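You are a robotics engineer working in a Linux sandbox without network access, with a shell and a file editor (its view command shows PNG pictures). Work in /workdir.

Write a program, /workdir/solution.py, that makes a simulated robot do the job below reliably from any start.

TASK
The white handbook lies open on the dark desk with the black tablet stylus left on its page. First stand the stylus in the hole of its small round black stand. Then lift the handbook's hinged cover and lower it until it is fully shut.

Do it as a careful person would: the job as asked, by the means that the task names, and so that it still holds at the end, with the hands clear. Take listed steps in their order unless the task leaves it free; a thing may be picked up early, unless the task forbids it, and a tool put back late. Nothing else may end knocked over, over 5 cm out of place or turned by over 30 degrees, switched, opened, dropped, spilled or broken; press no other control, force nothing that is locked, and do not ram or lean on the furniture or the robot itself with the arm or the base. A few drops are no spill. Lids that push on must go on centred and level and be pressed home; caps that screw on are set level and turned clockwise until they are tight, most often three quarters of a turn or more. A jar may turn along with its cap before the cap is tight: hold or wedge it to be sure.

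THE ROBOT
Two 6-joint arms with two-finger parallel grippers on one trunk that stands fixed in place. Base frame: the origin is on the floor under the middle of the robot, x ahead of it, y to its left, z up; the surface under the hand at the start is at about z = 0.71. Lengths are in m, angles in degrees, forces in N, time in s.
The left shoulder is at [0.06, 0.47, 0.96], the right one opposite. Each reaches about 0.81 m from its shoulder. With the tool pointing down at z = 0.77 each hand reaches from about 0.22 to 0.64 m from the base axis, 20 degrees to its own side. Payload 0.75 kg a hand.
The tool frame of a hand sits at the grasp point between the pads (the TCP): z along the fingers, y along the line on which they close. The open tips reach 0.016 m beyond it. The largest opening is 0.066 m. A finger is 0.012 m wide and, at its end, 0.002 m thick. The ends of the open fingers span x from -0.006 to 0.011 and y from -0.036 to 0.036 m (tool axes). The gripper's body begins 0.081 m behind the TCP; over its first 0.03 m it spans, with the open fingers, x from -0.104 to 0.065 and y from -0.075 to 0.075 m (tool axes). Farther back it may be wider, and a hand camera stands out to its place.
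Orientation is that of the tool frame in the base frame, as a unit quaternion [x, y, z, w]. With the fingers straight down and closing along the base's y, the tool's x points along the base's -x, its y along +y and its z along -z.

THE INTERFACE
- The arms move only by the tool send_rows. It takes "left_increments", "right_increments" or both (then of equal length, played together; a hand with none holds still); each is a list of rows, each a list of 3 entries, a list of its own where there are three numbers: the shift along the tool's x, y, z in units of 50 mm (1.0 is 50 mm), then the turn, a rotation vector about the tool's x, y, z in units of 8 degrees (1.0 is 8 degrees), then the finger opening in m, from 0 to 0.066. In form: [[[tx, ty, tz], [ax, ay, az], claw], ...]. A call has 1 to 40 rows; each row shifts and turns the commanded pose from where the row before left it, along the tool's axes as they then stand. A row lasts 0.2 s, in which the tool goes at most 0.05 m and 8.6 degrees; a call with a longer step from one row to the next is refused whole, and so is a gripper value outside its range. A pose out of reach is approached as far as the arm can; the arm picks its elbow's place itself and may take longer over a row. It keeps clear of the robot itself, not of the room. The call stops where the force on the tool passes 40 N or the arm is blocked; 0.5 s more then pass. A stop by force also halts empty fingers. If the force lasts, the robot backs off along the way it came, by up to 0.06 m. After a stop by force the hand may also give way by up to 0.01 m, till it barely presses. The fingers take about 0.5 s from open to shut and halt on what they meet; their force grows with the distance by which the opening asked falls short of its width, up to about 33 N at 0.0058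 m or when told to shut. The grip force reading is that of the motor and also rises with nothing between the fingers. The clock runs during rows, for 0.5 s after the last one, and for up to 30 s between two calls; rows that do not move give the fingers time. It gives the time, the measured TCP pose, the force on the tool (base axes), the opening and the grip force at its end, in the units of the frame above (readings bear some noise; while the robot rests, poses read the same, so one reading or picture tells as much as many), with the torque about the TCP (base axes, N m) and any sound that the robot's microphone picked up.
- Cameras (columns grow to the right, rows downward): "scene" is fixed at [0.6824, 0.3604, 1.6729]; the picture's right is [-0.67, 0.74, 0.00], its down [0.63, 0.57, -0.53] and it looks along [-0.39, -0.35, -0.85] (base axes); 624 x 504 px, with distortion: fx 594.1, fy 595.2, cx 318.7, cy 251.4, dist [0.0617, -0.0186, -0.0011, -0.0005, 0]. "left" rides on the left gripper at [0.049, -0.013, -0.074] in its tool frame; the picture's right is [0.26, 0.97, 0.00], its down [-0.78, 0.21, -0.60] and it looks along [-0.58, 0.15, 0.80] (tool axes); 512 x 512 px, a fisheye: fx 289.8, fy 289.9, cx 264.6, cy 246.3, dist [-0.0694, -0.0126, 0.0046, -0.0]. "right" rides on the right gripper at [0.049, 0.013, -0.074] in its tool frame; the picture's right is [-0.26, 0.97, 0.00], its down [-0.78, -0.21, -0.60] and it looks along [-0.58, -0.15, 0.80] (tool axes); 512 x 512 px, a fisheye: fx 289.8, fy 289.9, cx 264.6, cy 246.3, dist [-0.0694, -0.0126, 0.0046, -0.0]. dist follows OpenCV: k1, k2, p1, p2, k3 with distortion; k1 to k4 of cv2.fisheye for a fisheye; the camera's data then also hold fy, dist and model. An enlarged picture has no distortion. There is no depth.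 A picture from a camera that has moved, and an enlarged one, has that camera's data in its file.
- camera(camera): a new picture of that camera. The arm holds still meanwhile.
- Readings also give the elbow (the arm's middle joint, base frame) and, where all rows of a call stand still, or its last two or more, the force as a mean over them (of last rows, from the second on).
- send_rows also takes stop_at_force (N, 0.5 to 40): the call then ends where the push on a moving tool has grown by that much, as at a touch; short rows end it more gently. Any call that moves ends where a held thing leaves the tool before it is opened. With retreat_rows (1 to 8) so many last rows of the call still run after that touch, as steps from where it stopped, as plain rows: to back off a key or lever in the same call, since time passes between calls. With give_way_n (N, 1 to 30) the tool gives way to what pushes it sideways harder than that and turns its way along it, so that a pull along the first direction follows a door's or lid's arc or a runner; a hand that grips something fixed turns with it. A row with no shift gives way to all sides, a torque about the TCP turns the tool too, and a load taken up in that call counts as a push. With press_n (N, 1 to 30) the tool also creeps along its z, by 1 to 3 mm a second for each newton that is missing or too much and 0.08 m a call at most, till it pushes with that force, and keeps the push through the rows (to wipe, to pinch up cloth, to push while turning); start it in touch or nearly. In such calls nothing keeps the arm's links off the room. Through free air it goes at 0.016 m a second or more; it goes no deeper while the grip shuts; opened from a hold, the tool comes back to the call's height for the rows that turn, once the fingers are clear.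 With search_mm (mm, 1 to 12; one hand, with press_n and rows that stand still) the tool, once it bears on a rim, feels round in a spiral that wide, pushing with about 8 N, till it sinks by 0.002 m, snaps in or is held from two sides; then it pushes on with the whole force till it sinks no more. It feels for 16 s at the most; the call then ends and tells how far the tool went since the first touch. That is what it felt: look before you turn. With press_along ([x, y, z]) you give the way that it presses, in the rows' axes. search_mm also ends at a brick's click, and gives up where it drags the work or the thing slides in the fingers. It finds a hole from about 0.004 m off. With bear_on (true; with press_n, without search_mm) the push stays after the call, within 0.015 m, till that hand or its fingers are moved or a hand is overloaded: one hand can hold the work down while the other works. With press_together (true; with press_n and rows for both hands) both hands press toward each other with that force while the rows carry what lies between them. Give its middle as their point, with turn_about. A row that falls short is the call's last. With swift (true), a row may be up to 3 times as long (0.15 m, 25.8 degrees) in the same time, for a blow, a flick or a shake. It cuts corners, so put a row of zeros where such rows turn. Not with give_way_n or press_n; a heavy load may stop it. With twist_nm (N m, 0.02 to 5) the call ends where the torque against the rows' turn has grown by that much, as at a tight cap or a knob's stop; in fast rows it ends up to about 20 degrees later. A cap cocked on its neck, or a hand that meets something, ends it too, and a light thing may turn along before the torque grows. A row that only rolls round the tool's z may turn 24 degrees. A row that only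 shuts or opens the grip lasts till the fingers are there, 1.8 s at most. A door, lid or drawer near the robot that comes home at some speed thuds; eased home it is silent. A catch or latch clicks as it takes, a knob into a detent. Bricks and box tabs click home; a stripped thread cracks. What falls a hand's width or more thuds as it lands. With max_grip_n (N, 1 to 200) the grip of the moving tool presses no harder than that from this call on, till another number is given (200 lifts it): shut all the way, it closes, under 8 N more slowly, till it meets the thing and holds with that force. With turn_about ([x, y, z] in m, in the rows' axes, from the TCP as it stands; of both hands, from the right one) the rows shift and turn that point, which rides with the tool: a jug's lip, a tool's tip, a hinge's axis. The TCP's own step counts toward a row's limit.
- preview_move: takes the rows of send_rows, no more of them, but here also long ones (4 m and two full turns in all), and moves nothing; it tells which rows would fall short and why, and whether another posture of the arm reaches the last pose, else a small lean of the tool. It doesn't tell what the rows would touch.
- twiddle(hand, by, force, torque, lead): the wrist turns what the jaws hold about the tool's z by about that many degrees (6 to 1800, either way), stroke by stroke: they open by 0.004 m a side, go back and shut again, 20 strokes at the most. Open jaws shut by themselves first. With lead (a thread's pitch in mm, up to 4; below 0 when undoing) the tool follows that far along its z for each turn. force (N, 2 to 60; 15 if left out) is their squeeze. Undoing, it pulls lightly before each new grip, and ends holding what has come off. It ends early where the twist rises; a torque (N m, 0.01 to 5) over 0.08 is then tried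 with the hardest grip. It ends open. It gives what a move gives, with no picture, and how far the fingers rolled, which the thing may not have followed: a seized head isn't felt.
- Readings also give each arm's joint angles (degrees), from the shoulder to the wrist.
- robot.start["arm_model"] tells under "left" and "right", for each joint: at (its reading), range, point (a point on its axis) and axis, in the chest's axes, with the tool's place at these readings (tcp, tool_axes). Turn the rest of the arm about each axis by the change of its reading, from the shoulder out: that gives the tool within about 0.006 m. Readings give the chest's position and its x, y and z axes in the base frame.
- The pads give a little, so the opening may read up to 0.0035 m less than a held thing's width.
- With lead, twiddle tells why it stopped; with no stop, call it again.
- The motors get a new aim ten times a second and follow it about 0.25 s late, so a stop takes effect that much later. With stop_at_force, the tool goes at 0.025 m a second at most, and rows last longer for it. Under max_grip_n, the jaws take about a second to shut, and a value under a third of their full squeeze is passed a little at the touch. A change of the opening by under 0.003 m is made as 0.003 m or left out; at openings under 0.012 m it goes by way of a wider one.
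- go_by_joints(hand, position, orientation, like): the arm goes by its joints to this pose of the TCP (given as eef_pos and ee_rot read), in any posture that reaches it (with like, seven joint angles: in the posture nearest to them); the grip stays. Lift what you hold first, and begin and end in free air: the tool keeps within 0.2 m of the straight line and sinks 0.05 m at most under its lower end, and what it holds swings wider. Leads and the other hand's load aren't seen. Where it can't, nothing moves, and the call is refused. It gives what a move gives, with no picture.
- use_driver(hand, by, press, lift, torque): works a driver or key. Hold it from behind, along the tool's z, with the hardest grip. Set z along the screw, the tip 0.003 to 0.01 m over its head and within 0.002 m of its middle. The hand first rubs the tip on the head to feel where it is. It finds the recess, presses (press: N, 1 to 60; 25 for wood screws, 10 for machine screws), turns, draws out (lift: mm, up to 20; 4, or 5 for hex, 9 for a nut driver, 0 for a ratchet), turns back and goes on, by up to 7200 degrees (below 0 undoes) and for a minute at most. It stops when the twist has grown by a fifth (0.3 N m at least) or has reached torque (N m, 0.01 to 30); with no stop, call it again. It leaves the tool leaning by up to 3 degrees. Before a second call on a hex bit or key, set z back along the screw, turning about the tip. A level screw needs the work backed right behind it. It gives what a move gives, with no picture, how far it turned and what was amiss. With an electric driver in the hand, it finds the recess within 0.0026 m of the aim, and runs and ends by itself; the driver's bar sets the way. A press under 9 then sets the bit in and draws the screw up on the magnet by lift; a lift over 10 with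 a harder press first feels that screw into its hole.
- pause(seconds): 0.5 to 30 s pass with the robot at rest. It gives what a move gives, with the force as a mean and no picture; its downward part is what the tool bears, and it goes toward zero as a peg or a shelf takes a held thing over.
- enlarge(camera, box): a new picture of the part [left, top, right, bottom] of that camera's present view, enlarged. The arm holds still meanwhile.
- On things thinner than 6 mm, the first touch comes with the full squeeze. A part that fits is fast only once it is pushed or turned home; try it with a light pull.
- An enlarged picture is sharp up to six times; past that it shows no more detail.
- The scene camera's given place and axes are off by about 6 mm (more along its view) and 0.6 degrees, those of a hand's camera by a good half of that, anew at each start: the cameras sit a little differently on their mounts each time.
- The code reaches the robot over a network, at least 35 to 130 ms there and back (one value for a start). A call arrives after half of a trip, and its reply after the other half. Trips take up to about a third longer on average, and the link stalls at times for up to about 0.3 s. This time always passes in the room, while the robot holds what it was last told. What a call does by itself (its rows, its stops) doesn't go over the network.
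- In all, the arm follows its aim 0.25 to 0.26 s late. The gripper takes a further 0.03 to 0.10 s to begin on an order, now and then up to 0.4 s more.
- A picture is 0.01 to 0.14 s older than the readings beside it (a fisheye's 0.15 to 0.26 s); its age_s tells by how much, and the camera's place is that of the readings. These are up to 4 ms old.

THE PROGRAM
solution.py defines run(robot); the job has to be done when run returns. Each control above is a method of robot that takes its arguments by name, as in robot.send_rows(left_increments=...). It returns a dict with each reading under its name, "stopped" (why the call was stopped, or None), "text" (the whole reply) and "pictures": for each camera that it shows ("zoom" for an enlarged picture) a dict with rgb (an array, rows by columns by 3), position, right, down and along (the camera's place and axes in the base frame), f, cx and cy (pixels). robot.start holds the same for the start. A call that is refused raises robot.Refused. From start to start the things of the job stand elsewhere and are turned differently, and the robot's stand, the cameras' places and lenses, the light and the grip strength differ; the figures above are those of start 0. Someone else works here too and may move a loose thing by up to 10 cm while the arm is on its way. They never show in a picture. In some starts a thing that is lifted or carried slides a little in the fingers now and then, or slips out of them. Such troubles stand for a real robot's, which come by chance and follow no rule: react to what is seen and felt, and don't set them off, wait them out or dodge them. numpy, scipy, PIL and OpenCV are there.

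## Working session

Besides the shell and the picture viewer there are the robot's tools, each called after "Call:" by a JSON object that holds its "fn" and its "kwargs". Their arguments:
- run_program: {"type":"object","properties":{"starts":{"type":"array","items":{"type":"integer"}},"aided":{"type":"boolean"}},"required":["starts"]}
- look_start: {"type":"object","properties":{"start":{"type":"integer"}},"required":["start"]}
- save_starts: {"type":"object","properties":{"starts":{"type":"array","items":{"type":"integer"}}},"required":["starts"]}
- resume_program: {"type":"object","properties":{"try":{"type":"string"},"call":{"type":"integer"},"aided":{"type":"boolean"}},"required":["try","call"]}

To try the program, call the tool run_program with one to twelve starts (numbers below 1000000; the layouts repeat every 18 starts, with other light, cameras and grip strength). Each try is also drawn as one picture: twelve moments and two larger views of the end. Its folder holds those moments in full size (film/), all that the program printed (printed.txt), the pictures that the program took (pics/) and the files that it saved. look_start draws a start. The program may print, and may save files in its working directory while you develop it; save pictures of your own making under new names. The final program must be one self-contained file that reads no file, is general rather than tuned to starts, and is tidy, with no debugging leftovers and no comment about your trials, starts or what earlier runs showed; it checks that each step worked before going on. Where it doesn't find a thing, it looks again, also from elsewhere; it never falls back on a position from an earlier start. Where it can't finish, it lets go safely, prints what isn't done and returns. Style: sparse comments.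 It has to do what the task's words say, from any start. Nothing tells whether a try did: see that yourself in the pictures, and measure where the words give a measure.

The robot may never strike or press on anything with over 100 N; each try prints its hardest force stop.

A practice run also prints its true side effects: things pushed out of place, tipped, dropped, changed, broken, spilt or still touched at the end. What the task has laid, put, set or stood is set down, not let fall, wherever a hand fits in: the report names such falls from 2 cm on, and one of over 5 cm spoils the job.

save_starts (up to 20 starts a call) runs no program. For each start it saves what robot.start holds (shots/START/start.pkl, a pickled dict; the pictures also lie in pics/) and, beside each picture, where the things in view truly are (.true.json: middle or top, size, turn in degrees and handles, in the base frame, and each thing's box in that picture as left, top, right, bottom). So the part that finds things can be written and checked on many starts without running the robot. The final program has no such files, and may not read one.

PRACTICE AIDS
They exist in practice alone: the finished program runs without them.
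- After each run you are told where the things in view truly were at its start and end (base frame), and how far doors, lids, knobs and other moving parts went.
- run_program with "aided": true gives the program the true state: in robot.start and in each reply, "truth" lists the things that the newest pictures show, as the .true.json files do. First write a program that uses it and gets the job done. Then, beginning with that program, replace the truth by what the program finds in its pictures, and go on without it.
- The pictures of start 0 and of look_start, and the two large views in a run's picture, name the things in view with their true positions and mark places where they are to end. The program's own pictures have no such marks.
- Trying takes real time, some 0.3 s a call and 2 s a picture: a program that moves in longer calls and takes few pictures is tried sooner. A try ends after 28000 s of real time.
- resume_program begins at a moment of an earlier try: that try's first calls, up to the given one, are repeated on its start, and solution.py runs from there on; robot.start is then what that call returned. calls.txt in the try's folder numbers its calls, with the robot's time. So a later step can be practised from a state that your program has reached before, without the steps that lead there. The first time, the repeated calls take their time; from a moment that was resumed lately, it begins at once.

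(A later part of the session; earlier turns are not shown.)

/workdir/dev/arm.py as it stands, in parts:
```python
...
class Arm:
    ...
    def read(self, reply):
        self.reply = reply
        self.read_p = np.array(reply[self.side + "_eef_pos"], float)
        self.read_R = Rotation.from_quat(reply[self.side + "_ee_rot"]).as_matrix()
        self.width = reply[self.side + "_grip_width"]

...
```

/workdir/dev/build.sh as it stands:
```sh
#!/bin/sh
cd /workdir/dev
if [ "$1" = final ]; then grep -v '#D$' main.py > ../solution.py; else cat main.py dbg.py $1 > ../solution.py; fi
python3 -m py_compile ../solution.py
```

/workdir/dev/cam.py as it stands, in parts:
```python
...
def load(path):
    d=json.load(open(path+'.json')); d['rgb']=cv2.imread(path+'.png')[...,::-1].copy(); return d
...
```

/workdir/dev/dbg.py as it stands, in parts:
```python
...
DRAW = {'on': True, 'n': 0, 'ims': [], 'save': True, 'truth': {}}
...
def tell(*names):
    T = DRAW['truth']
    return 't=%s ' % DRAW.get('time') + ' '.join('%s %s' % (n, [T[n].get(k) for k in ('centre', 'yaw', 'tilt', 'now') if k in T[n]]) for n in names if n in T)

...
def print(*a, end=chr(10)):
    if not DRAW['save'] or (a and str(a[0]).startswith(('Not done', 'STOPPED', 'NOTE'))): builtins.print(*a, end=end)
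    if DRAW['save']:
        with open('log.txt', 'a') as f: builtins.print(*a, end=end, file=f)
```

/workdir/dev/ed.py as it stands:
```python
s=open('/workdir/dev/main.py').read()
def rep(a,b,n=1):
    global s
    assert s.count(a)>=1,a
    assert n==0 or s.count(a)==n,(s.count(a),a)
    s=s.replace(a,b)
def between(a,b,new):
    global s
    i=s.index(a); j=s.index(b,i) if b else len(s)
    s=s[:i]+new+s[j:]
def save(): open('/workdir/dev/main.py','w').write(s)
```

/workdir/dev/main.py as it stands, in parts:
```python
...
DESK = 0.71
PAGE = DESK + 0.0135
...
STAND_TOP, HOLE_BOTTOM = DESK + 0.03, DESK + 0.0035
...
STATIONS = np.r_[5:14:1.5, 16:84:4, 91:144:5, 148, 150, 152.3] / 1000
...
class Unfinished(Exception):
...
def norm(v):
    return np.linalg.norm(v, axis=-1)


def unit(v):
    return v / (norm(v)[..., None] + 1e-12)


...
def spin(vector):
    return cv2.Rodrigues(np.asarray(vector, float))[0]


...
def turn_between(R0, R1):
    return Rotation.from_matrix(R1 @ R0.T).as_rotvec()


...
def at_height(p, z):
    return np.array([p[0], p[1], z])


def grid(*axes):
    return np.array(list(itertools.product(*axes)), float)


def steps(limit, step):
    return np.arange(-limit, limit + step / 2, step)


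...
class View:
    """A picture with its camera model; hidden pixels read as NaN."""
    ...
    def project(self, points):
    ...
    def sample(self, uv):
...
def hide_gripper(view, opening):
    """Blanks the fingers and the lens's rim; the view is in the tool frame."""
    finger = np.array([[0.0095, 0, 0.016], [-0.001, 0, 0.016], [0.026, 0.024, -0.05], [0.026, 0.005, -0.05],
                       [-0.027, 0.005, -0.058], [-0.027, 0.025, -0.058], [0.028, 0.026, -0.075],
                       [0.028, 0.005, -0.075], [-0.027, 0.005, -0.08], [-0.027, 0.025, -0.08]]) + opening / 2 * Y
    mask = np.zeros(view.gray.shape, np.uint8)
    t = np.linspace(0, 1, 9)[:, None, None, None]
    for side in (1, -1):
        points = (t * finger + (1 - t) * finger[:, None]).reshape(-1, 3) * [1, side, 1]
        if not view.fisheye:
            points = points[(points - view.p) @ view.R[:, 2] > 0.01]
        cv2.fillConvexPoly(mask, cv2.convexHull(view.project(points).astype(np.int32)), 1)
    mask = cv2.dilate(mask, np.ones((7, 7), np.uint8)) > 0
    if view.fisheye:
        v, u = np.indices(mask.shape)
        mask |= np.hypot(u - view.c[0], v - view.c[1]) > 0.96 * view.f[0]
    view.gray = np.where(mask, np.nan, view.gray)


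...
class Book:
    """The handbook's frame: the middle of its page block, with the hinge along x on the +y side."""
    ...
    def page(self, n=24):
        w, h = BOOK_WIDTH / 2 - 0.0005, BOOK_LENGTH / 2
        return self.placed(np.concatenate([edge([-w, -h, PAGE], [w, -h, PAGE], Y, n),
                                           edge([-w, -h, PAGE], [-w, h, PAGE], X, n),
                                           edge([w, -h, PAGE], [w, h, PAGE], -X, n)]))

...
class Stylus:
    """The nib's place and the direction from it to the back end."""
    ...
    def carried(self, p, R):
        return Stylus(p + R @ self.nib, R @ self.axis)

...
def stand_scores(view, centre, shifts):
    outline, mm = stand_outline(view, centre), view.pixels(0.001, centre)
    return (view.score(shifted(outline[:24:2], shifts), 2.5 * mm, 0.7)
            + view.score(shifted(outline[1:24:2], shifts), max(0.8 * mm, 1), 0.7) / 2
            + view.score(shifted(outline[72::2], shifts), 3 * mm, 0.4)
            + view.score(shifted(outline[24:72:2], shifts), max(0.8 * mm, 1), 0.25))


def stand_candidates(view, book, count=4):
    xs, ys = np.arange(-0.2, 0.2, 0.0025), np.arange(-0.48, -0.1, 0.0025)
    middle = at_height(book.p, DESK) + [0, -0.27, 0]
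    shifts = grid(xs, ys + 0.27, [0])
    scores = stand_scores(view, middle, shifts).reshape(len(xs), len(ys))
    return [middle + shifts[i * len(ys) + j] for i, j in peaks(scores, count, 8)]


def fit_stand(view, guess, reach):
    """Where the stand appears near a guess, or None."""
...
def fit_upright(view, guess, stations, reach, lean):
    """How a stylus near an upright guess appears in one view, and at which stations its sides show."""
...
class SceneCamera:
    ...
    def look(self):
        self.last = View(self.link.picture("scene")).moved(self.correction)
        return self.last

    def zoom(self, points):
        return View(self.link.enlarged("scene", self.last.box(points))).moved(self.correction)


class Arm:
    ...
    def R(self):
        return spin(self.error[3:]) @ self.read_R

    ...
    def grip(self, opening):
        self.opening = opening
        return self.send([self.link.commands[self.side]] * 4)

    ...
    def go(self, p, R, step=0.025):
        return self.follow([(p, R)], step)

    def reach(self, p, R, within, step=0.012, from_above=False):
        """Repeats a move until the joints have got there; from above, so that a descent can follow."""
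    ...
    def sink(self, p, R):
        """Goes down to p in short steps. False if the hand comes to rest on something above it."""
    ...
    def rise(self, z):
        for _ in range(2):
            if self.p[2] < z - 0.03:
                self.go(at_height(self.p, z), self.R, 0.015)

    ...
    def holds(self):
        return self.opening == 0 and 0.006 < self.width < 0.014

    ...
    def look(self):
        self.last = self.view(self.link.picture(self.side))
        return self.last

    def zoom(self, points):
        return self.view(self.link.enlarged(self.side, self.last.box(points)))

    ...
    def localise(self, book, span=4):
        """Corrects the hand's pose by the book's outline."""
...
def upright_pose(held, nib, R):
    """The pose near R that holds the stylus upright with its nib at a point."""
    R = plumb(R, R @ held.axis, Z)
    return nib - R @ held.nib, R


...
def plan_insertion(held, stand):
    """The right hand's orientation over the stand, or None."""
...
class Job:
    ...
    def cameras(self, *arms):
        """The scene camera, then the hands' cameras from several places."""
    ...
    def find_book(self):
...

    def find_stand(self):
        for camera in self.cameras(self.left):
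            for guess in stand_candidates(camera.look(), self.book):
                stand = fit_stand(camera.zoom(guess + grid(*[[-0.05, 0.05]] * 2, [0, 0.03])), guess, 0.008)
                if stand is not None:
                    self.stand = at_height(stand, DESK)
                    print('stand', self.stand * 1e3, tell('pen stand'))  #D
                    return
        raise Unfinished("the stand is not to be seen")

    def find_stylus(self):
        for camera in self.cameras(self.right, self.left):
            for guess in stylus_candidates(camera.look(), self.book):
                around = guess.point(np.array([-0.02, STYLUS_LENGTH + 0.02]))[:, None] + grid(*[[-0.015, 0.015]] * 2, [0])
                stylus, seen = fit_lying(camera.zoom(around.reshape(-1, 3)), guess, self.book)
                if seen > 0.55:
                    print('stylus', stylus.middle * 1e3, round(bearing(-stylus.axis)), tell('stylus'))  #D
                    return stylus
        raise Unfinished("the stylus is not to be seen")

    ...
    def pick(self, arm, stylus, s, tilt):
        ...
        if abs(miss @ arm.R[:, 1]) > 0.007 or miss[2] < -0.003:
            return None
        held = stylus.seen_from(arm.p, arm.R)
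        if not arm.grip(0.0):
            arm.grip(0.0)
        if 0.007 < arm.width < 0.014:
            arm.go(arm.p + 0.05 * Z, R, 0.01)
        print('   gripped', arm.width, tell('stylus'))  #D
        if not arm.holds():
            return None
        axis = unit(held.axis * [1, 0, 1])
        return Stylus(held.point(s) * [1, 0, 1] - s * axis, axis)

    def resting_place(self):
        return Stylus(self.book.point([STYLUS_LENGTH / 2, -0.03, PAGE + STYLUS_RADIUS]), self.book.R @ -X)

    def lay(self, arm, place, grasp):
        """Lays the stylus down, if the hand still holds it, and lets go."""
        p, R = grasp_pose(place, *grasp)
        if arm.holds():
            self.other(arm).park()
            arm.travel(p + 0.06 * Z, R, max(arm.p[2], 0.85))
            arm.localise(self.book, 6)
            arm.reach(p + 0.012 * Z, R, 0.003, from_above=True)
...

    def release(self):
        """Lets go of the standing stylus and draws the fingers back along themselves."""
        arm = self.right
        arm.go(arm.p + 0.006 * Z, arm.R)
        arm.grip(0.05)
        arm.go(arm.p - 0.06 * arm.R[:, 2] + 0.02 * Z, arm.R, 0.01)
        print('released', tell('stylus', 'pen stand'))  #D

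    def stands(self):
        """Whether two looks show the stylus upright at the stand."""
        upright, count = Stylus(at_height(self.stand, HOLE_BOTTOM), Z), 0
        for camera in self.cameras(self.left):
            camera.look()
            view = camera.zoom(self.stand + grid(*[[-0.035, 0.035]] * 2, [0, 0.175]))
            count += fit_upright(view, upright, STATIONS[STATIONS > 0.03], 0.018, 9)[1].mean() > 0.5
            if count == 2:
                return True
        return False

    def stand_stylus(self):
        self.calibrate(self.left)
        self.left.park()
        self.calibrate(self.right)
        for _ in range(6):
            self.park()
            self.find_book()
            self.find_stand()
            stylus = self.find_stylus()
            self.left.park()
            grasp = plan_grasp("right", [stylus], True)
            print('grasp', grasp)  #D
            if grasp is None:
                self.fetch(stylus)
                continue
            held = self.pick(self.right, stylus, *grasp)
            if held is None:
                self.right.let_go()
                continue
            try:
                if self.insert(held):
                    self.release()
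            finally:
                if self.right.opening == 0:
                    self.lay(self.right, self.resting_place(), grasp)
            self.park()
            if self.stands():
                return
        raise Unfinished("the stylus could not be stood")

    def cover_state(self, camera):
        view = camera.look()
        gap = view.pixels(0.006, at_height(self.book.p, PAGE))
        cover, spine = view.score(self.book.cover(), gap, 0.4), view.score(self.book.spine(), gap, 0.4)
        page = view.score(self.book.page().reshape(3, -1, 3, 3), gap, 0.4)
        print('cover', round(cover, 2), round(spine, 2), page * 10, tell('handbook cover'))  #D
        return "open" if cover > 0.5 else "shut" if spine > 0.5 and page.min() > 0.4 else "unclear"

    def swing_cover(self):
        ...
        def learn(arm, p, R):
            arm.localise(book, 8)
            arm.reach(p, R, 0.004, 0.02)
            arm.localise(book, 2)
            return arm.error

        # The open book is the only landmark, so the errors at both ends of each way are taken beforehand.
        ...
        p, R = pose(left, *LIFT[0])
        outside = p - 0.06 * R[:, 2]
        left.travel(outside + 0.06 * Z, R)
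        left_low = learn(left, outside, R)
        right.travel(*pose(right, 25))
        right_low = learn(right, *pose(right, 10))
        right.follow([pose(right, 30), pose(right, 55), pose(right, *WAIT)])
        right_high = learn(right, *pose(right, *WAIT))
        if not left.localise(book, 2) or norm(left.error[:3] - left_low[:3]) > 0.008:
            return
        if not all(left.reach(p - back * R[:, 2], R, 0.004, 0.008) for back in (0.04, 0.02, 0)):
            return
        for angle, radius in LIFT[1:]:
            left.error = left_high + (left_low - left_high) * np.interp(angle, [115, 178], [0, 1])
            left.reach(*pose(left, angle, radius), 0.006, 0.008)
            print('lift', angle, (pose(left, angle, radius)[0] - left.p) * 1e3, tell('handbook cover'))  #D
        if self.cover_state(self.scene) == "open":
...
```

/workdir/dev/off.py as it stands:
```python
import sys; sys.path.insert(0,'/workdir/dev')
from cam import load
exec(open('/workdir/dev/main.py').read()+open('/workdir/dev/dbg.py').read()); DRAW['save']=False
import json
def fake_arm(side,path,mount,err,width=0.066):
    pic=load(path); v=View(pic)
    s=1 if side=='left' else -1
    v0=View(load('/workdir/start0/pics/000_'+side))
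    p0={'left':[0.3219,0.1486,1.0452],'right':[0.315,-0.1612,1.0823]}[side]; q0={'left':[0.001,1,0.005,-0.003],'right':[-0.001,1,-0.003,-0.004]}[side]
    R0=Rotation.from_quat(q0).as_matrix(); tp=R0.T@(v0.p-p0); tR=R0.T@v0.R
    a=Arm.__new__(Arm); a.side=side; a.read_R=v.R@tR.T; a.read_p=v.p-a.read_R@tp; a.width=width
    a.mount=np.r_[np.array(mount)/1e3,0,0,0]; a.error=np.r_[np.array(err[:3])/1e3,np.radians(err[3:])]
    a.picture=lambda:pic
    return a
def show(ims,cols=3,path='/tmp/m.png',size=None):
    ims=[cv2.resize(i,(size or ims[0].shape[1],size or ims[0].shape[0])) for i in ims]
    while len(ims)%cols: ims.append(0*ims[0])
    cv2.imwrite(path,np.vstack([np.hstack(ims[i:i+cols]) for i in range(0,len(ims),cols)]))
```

View /tmp/m.png

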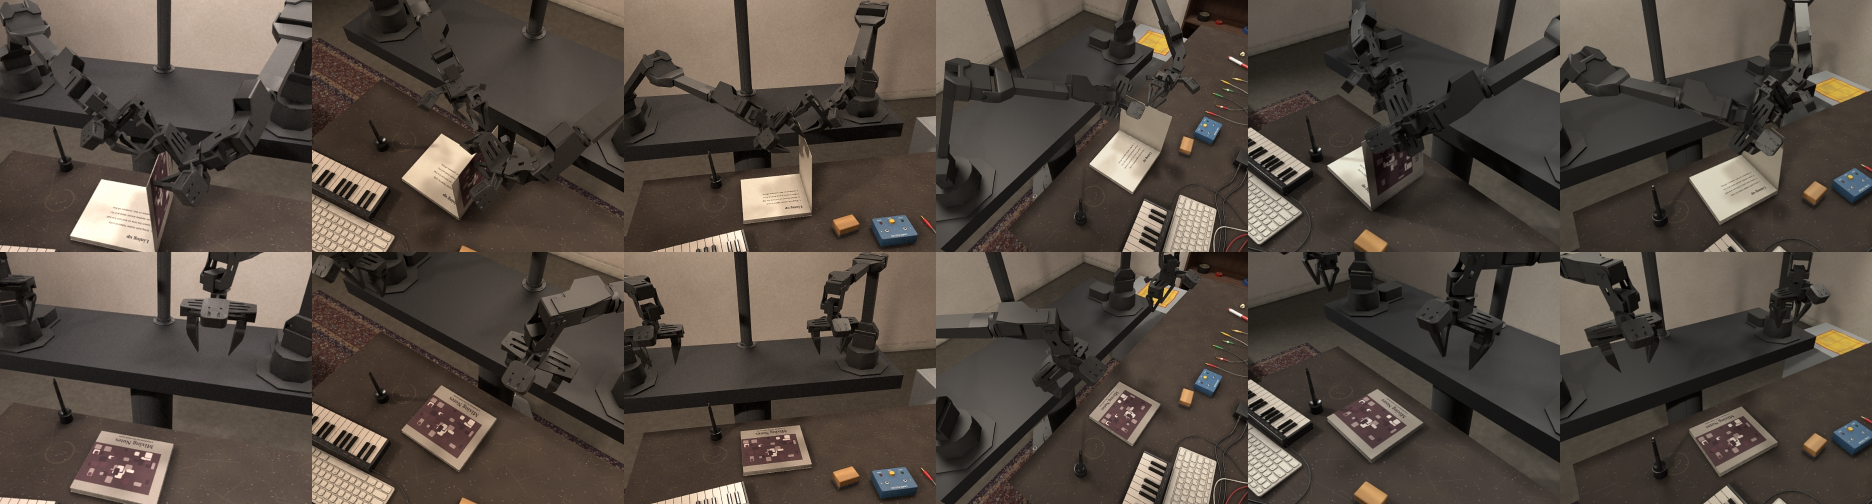

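```bash
cd /workdir && cat > dev/t20.py <<'EOF'
exec(open('/workdir/dev/off.py').read())
import glob,re,io,contextlib
DRAW['on']=False
for s in '020_start1 020_start22 020_start31 020_start6 020_start11 020_start14 017_start9 017_start10 016_start15 016_start16 016_start7'.split():
    n=int(s.split('start')[1])%18
    T={t['name']:t for t in json.load(open(f'/workdir/shots/{n}/pics/000_scene.true.json'))['things']}
    b=T['handbook']; book=Book(b['centre'][0],b['centre'][1],b['yaw']+90); stand=at_height(T['pen stand']['centre'],DESK)
    out=[]
    for f in sorted(glob.glob(f'/workdir/runs/{s}/pics/*scene.png')):
        v=View(load(f[:-4]))
        g=v.sample(v.project(book.p+grid(steps(0.08,0.005),steps(0.09,0.005),[PAGE])@book.R.T))
        out.append(round(float((g<0.6*np.nanpercentile(g,90)).mean()),2))
    print(s,out)
    # stand with stylus in it / no stand / no stylus
    zs=sorted(glob.glob(f'/workdir/runs/{s}/pics/*zoom.png'))
    res=[]
    for f in zs[:1]+zs[-4:]:
        v=View(load(f[:-4]))
        with contextlib.redirect_stdout(io.StringIO()):
            u=fit_upright(v,Stylus(at_height(stand,HOLE_BOTTOM),Z),STATIONS[STATIONS>0.03],0.018,9)[1].mean()
            u2=fit_upright(v,Stylus(at_height(stand+0.03*v.R[:,0],HOLE_BOTTOM),Z),STATIONS[STATIONS>0.03],0.012,9)[1].mean()
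        sh=grid(steps(0.015,0.001),steps(0.015,0.001),[0])
        res.append('%.2f/%.2f st %.2f/%.2f'%(u,u2,stand_scores(v,stand,sh).max(),stand_scores(v,stand+0.05*unit(at_height(v.R[:,0],0)),sh).max()))
    print('     ',' | '.join(res))
EOF
python3 dev/t20.py; grep -ah "^stylus" runs/0{0,1}*/printed.txt | cut -c1-100 | sort -u | head -30
```

```text
020_start1 [0.06, 0.06, 0.06, 0.06, 0.06, 0.0, 0.0, 0.0, 0.0, 0.0, 0.1, 0.6, 0.6]
      0.00/0.04 st 2.86/1.00 | 0.83/0.11 st 2.16/1.02 | 0.85/0.06 st 2.14/0.20 | 0.91/0.17 st 2.14/0.94 | 0.83/0.09 st 2.15/0.23
020_start22 [0.09, 0.09, 0.07, 0.07, 0.07, 0.0, 0.0, 0.0, 0.0, 0.0, 0.3, 0.62, 0.62]
      0.09/0.06 st 2.55/0.66 | 0.70/0.06 st 1.85/0.56 | 0.85/0.11 st 2.39/0.43 | 0.78/0.06 st 1.86/0.57 | 0.69/0.19 st 2.43/0.43
020_start31 [0.05, 0.05, 0.05, 0.05, 0.05, 0.0, 0.0, 0.0, 0.0, 0.0, 0.0, 0.61, 0.61]
      0.06/0.04 st 3.02/0.56 | 0.74/0.13 st 2.37/0.56 | 0.54/0.41 st 2.12/0.45 | 0.69/0.15 st 2.45/0.51 | 0.57/0.46 st 2.19/0.40
020_start6 [0.06, 0.06, 0.05, 0.05, 0.05, 0.0, 0.0, 0.0, 0.0, 0.0, 0.01, 0.53, 0.55]
      0.09/0.15 st 3.25/0.31 | 0.35/0.11 st 2.43/0.17 | 0.74/0.15 st 1.62/0.19 | 0.57/0.09 st 2.39/0.16 | 0.72/0.04 st 1.96/0.15
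020_start11 [0.08, 0.08, 0.08, 0.08, 0.08, 0.0, 0.0, 0.0, 0.0, 0.0, 0.65, 0.56, 0.56]
      0.04/0.06 st 2.48/0.72 | 0.80/0.07 st 1.98/0.62 | 0.70/0.31 st 2.44/0.83 | 0.69/0.07 st 2.00/0.56 | 0.65/0.15 st 2.45/1.10
020_start14 [0.06, 0.06, 0.05, 0.05, 0.05, 0.01, 0.0, 0.01, 0.01, 0.01, 0.01, 0.54, 0.51]
      0.06/0.04 st 3.18/0.22 | 0.69/0.09 st 2.19/0.21 | 0.70/0.28 st 2.43/0.51 | 0.59/0.07 st 2.14/0.21 | 0.74/0.20 st 2.38/0.50
017_start9 [0.06, 0.06, 0.06, 0.06, 0.06, 0.01, 0.01, 0.01, 0.01, 0.01, 0.01, 0.01, 0.61, 0.6]
      0.07/0.04 st 2.24/0.20 | 0.70/0.04 st 1.40/0.19 | 0.50/0.07 st 1.05/0.57 | 0.72/0.11 st 1.53/0.19 | 0.43/0.07 st 1.14/0.59
017_start10 [0.06, 0.07, 0.06, 0.06, 0.06, 0.01, 0.0, 0.01, 0.01, 0.01, 0.14, 0.54, 0.54]
      0.15/0.04 st 2.71/0.31 | 0.74/0.09 st 2.03/0.52 | 0.70/0.28 st 2.23/0.30 | 0.67/0.06 st 2.17/0.71 | 0.63/0.24 st 2.24/0.24
016_start15 [0.05, 0.05, 0.05, 0.05, 0.05, 0.0, 0.0, 0.0, 0.0, 0.0, 0.01, 0.58, 0.58]
      0.06/0.07 st 3.30/0.26 | 0.61/0.06 st 2.32/0.24 | 0.72/0.31 st 1.00/0.30 | 0.65/0.06 st 2.30/0.26 | 0.87/0.26 st 1.11/0.29
016_start16 [0.05, 0.05, 0.04, 0.04, 0.04, 0.0, 0.0, 0.0, 0.0, 0.0, 0.01, 0.53, 0.53]
      0.06/0.04 st 3.06/0.29 | 0.83/0.07 st 2.39/0.28 | 0.63/0.15 st 0.92/0.13 | 0.69/0.04 st 2.39/0.22 | 0.67/0.09 st 0.80/0.14
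016_start7 [0.05, 0.05, 0.06, 0.06, 0.06, 0.01, 0.01, 0.01, 0.01, 0.01, 0.01, 0.55, 0.55]
      0.06/0.04 st 3.15/0.20 | 0.61/0.11 st 2.00/0.19 | 0.56/0.13 st 0.74/1.22 | 0.63/0.07 st 1.99/0.19 | 0.54/0.09 st 1.13/0.46
stylus [295.6 -44.4 729.5] 1 t=19.6 stylus [[0.294, -0.038, 0.73], -90.0, 91]
stylus [296.6 -81.7 729.5] 0 t=20.1 stylus [[0.294, -0.087, 0.73], -90.0, 91]
stylus [339.4 -72.3 729.5] 0 t=188.4 stylus [[0.337, -0.078, 0.73], -90.0, 91]
stylus [340.2 -69.2 729.5] -2 t=38.0 stylus [[0.338, -0.063, 0.73], -93.0, 91]
stylus [345.5 -22.7 729.5] -1 t=18.1 stylus [[0.344, -0.037, 0.73], -90.0, 91]
stylus [349.2 -39.4 729.5] 0 t=17.9 stylus [[0.344, -0.037, 0.73], -90.0, 91]
stylus [352.2 -40.5 729.5] 0 t=18.6 stylus [[0.344, -0.038, 0.73], -90.0, 91]
stylus [382.9 -55.1 729.5] -4 t=35.2 stylus [[0.383, -0.069, 0.73], -94.0, 91]
stylus [385.3 -35.  729.5] 0 t=370.3 stylus [[0.378, -0.032, 0.73], -87.0, 91]
stylus [386.4 -35.5 729.5] 0 t=725.0 stylus [[0.379, -0.032, 0.73], -87.0, 91]
stylus [390.9 -35.5 729.5] 0 t=843.4 stylus [[0.383, -0.032, 0.73], 88.0, 91]
stylus [391.5 -29.8 729.5] 1 t=488.6 stylus [[0.384, -0.027, 0.73], -88.0, 91]
stylus [391.5 -33.9 729.5] 0 t=607.7 stylus [[0.383, -0.031, 0.73], -87.0, 91]
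stylus [391.5 -34.5 729.5] 0 t=250.9 stylus [[0.384, -0.031, 0.73], -90.0, 91]
stylus [392.8 -33.1 729.5] -1 t=134.7 stylus [[0.385, -0.03, 0.73], -90.0, 91]
```

```bash
cd /workdir && cat > /tmp/e.py <<'EOF'
exec(open('/workdir/dev/ed.py').read())
rep('''        print('cover', round(cover, 2), round(spine, 2), page * 10, tell('handbook cover'))  #D
        return "open" if cover > 0.5 else "shut" if spine > 0.5 and page.min() > 0.4 else "unclear"
''','''        face = view.sample(view.project(self.book.p + grid(steps(0.08, 0.005), steps(0.09, 0.005), [PAGE]) @ self.book.R.T))
        printed = (face < 0.6 * np.percentile(np.nan_to_num(face), 90)).mean()
        print('cover', round(cover, 2), round(spine, 2), page * 10, round(printed, 2), tell('handbook cover'))  #D
        if cover > 0.5:
            return "open"
        return "shut" if spine > 0.5 and page.min() > 0.4 and printed > 0.35 else "unclear"
''')
between('    def find_stand(self):','    def find_stylus(self):','''    def empty_stand(self, camera):
        for guess in stand_candidates(camera.look(), self.book):
            stand = fit_stand(camera.zoom(guess + grid(*[[-0.05, 0.05]] * 2, [0, 0.03])), guess, 0.008)
            if stand is not None:
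                return at_height(stand, DESK)
        return None

    def find_stand(self):
        for camera in self.cameras(self.left):
            stand = self.empty_stand(camera)
            if stand is not None:
                self.stand = stand
                print('stand', self.stand * 1e3, tell('pen stand'))  #D
                return
        raise Unfinished("the stand is not to be seen")

    def stand_has_moved(self):
        """Whether the stand no longer shows at its place, and shows empty at another."""
        shifts = grid(steps(0.012, 0.001), steps(0.012, 0.001), [0])
        for camera in (self.left, self.scene):
            camera.look()
            view = camera.zoom(self.stand + grid(*[[-0.05, 0.05]] * 2, [0, 0.03]))
            print('   still there', round(stand_scores(view, self.stand, shifts).max(), 2))  #D
            if stand_scores(view, self.stand, shifts).max() > 1.4:
                return False
        return any(stand is not None and norm(stand - self.stand) > 0.015
                   for stand in map(self.empty_stand, (self.left, self.scene)))

''')
between('''            if not arm.holds():
                return False
            if aimed is None:''','    def release(self):','''            if not arm.holds():
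                return False
            if aimed is not None:
                held = aimed
                arm.reach(*upright_pose(held, at_height(self.stand, STAND_TOP + 0.008), R), 0.002, from_above=True)
                arm.sink(*upright_pose(held, at_height(self.stand, HOLE_BOTTOM - 0.008), R))
                print('sunk', (held.carried(arm.p, arm.R).nib - self.stand) * 1e3, arm.width, tell('stylus', 'pen stand'))  #D
                at_bottom = held.carried(arm.p, arm.R).nib[2] < HOLE_BOTTOM + 0.013
                if not arm.holds() or at_bottom and not self.stand_has_moved():
                    return True
            arm.rise(above[0][2] + 0.02)
            self.find_stand()
        return False

''')
rep("0.018, 9)[1].mean() > 0.5","0.018, 9)[1].mean() > 0.45")
save()
EOF
python3 /tmp/e.py; grep -n "def insert" -A32 dev/main.py
```

```text
1043:    def insert(self, held):
1044-        """Sets the held stylus into the hole. True if its nib went down to the bottom."""
1045-        arm = self.right
1046-        for _ in range(3):
1047-            R = plan_insertion(held, self.stand)
1048-            if R is None:
1049-                return False
1050-            above = upright_pose(held, at_height(self.stand, STAND_TOP + 0.05), R)
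1051-            self.left.park()
1052-            arm.travel(*above, above[0][2])
1053-            arm.localise(self.book, 8)
1054-            aimed = self.aim(held, R, plan_watch(self.stand, self.book, above, self.scene.last.p))
1055-            if not arm.holds():
1056-                return False
1057-            if aimed is not None:
1058-                held = aimed
1059-                arm.reach(*upright_pose(held, at_height(self.stand, STAND_TOP + 0.008), R), 0.002, from_above=True)
1060-                arm.sink(*upright_pose(held, at_height(self.stand, HOLE_BOTTOM - 0.008), R))
1061-                print('sunk', (held.carried(arm.p, arm.R).nib - self.stand) * 1e3, arm.width, tell('stylus', 'pen stand'))  #D
1062-                at_bottom = held.carried(arm.p, arm.R).nib[2] < HOLE_BOTTOM + 0.013
1063-                if not arm.holds() or at_bottom and not self.stand_has_moved():
1064-                    return True
1065-            arm.rise(above[0][2] + 0.02)
1066-            self.find_stand()
1067-        return False
1068-
1069-    def release(self):
1070-        """Lets go of the standing stylus and draws the fingers back along themselves."""
1071-        arm = self.right
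1072-        arm.go(arm.p + 0.006 * Z, arm.R)
1073-        arm.grip(0.05)
1074-        arm.go(arm.p - 0.06 * arm.R[:, 2] + 0.02 * Z, arm.R, 0.01)
1075-        print('released', tell('stylus', 'pen stand'))  #D
```

```bash
cd /workdir && cat > /tmp/e.py <<'EOF'
exec(open('/workdir/dev/ed.py').read())
rep('''                print('stand', self.stand * 1e3, tell('pen stand'))  #D
                return
        raise Unfinished("the stand is not to be seen")
''','''                print('stand', self.stand * 1e3, tell('pen stand'))  #D
                return True
        return False
''')
rep('''            self.find_book()
            self.find_stand()
            stylus =''','''            self.find_book()
            if not self.find_stand():
                raise Unfinished("the stand is not to be seen")
            stylus =''')
rep('''            arm.localise(book, 8)
            arm.reach(p, R, 0.004, 0.02)
            arm.localise(book, 2)
            return arm.error
''','''            there = arm.localise(book, 8) and arm.reach(p, R, 0.004, 0.02) and arm.localise(book, 2)
            return arm.error if there else None
''')
rep('''        if not left.localise(book, 2) or norm(''','''        if any(error is None for error in (left_high, left_low, right_low, right_high)):
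            return
        if not left.localise(book, 2) or norm(''')
rep('''        cv2.fillConvexPoly(mask, cv2.convexHull(view.project(points).astype(np.int32)), 1)
''','''        if len(points):
            cv2.fillConvexPoly(mask, cv2.convexHull(view.project(points).astype(np.int32)), 1)
''')
save()
EOF
python3 /tmp/e.py
cat > dev/r_drop.py <<'EOF'

_insert = Job.insert
def insert(self, held):
    if not DRAW.get('dropped'):
        DRAW['dropped'] = True
        arm = self.right
        rng = np.random.default_rng(int(abs(self.stand[0]) * 1e6))
        R = plan_insertion(held, self.stand)
        p, R = upright_pose(held, at_height(self.stand, STAND_TOP + 0.05), R)
        t = rng.uniform(0.2, 1)
        arm.rise(p[2])
        arm.go(at_height(arm.p + t * (p - arm.p), p[2]), spin(t * turn_between(arm.R, R)) @ arm.R)
        arm.grip(0.03); arm.grip(0.0)
        print('STOPPED drop test', round(t, 2), tell('stylus'))
    return _insert(self, held)
Job.insert = insert
Job.shut_cover = lambda self: None
EOF
sh dev/build.sh r_drop.py
```

```text
(no output)
```

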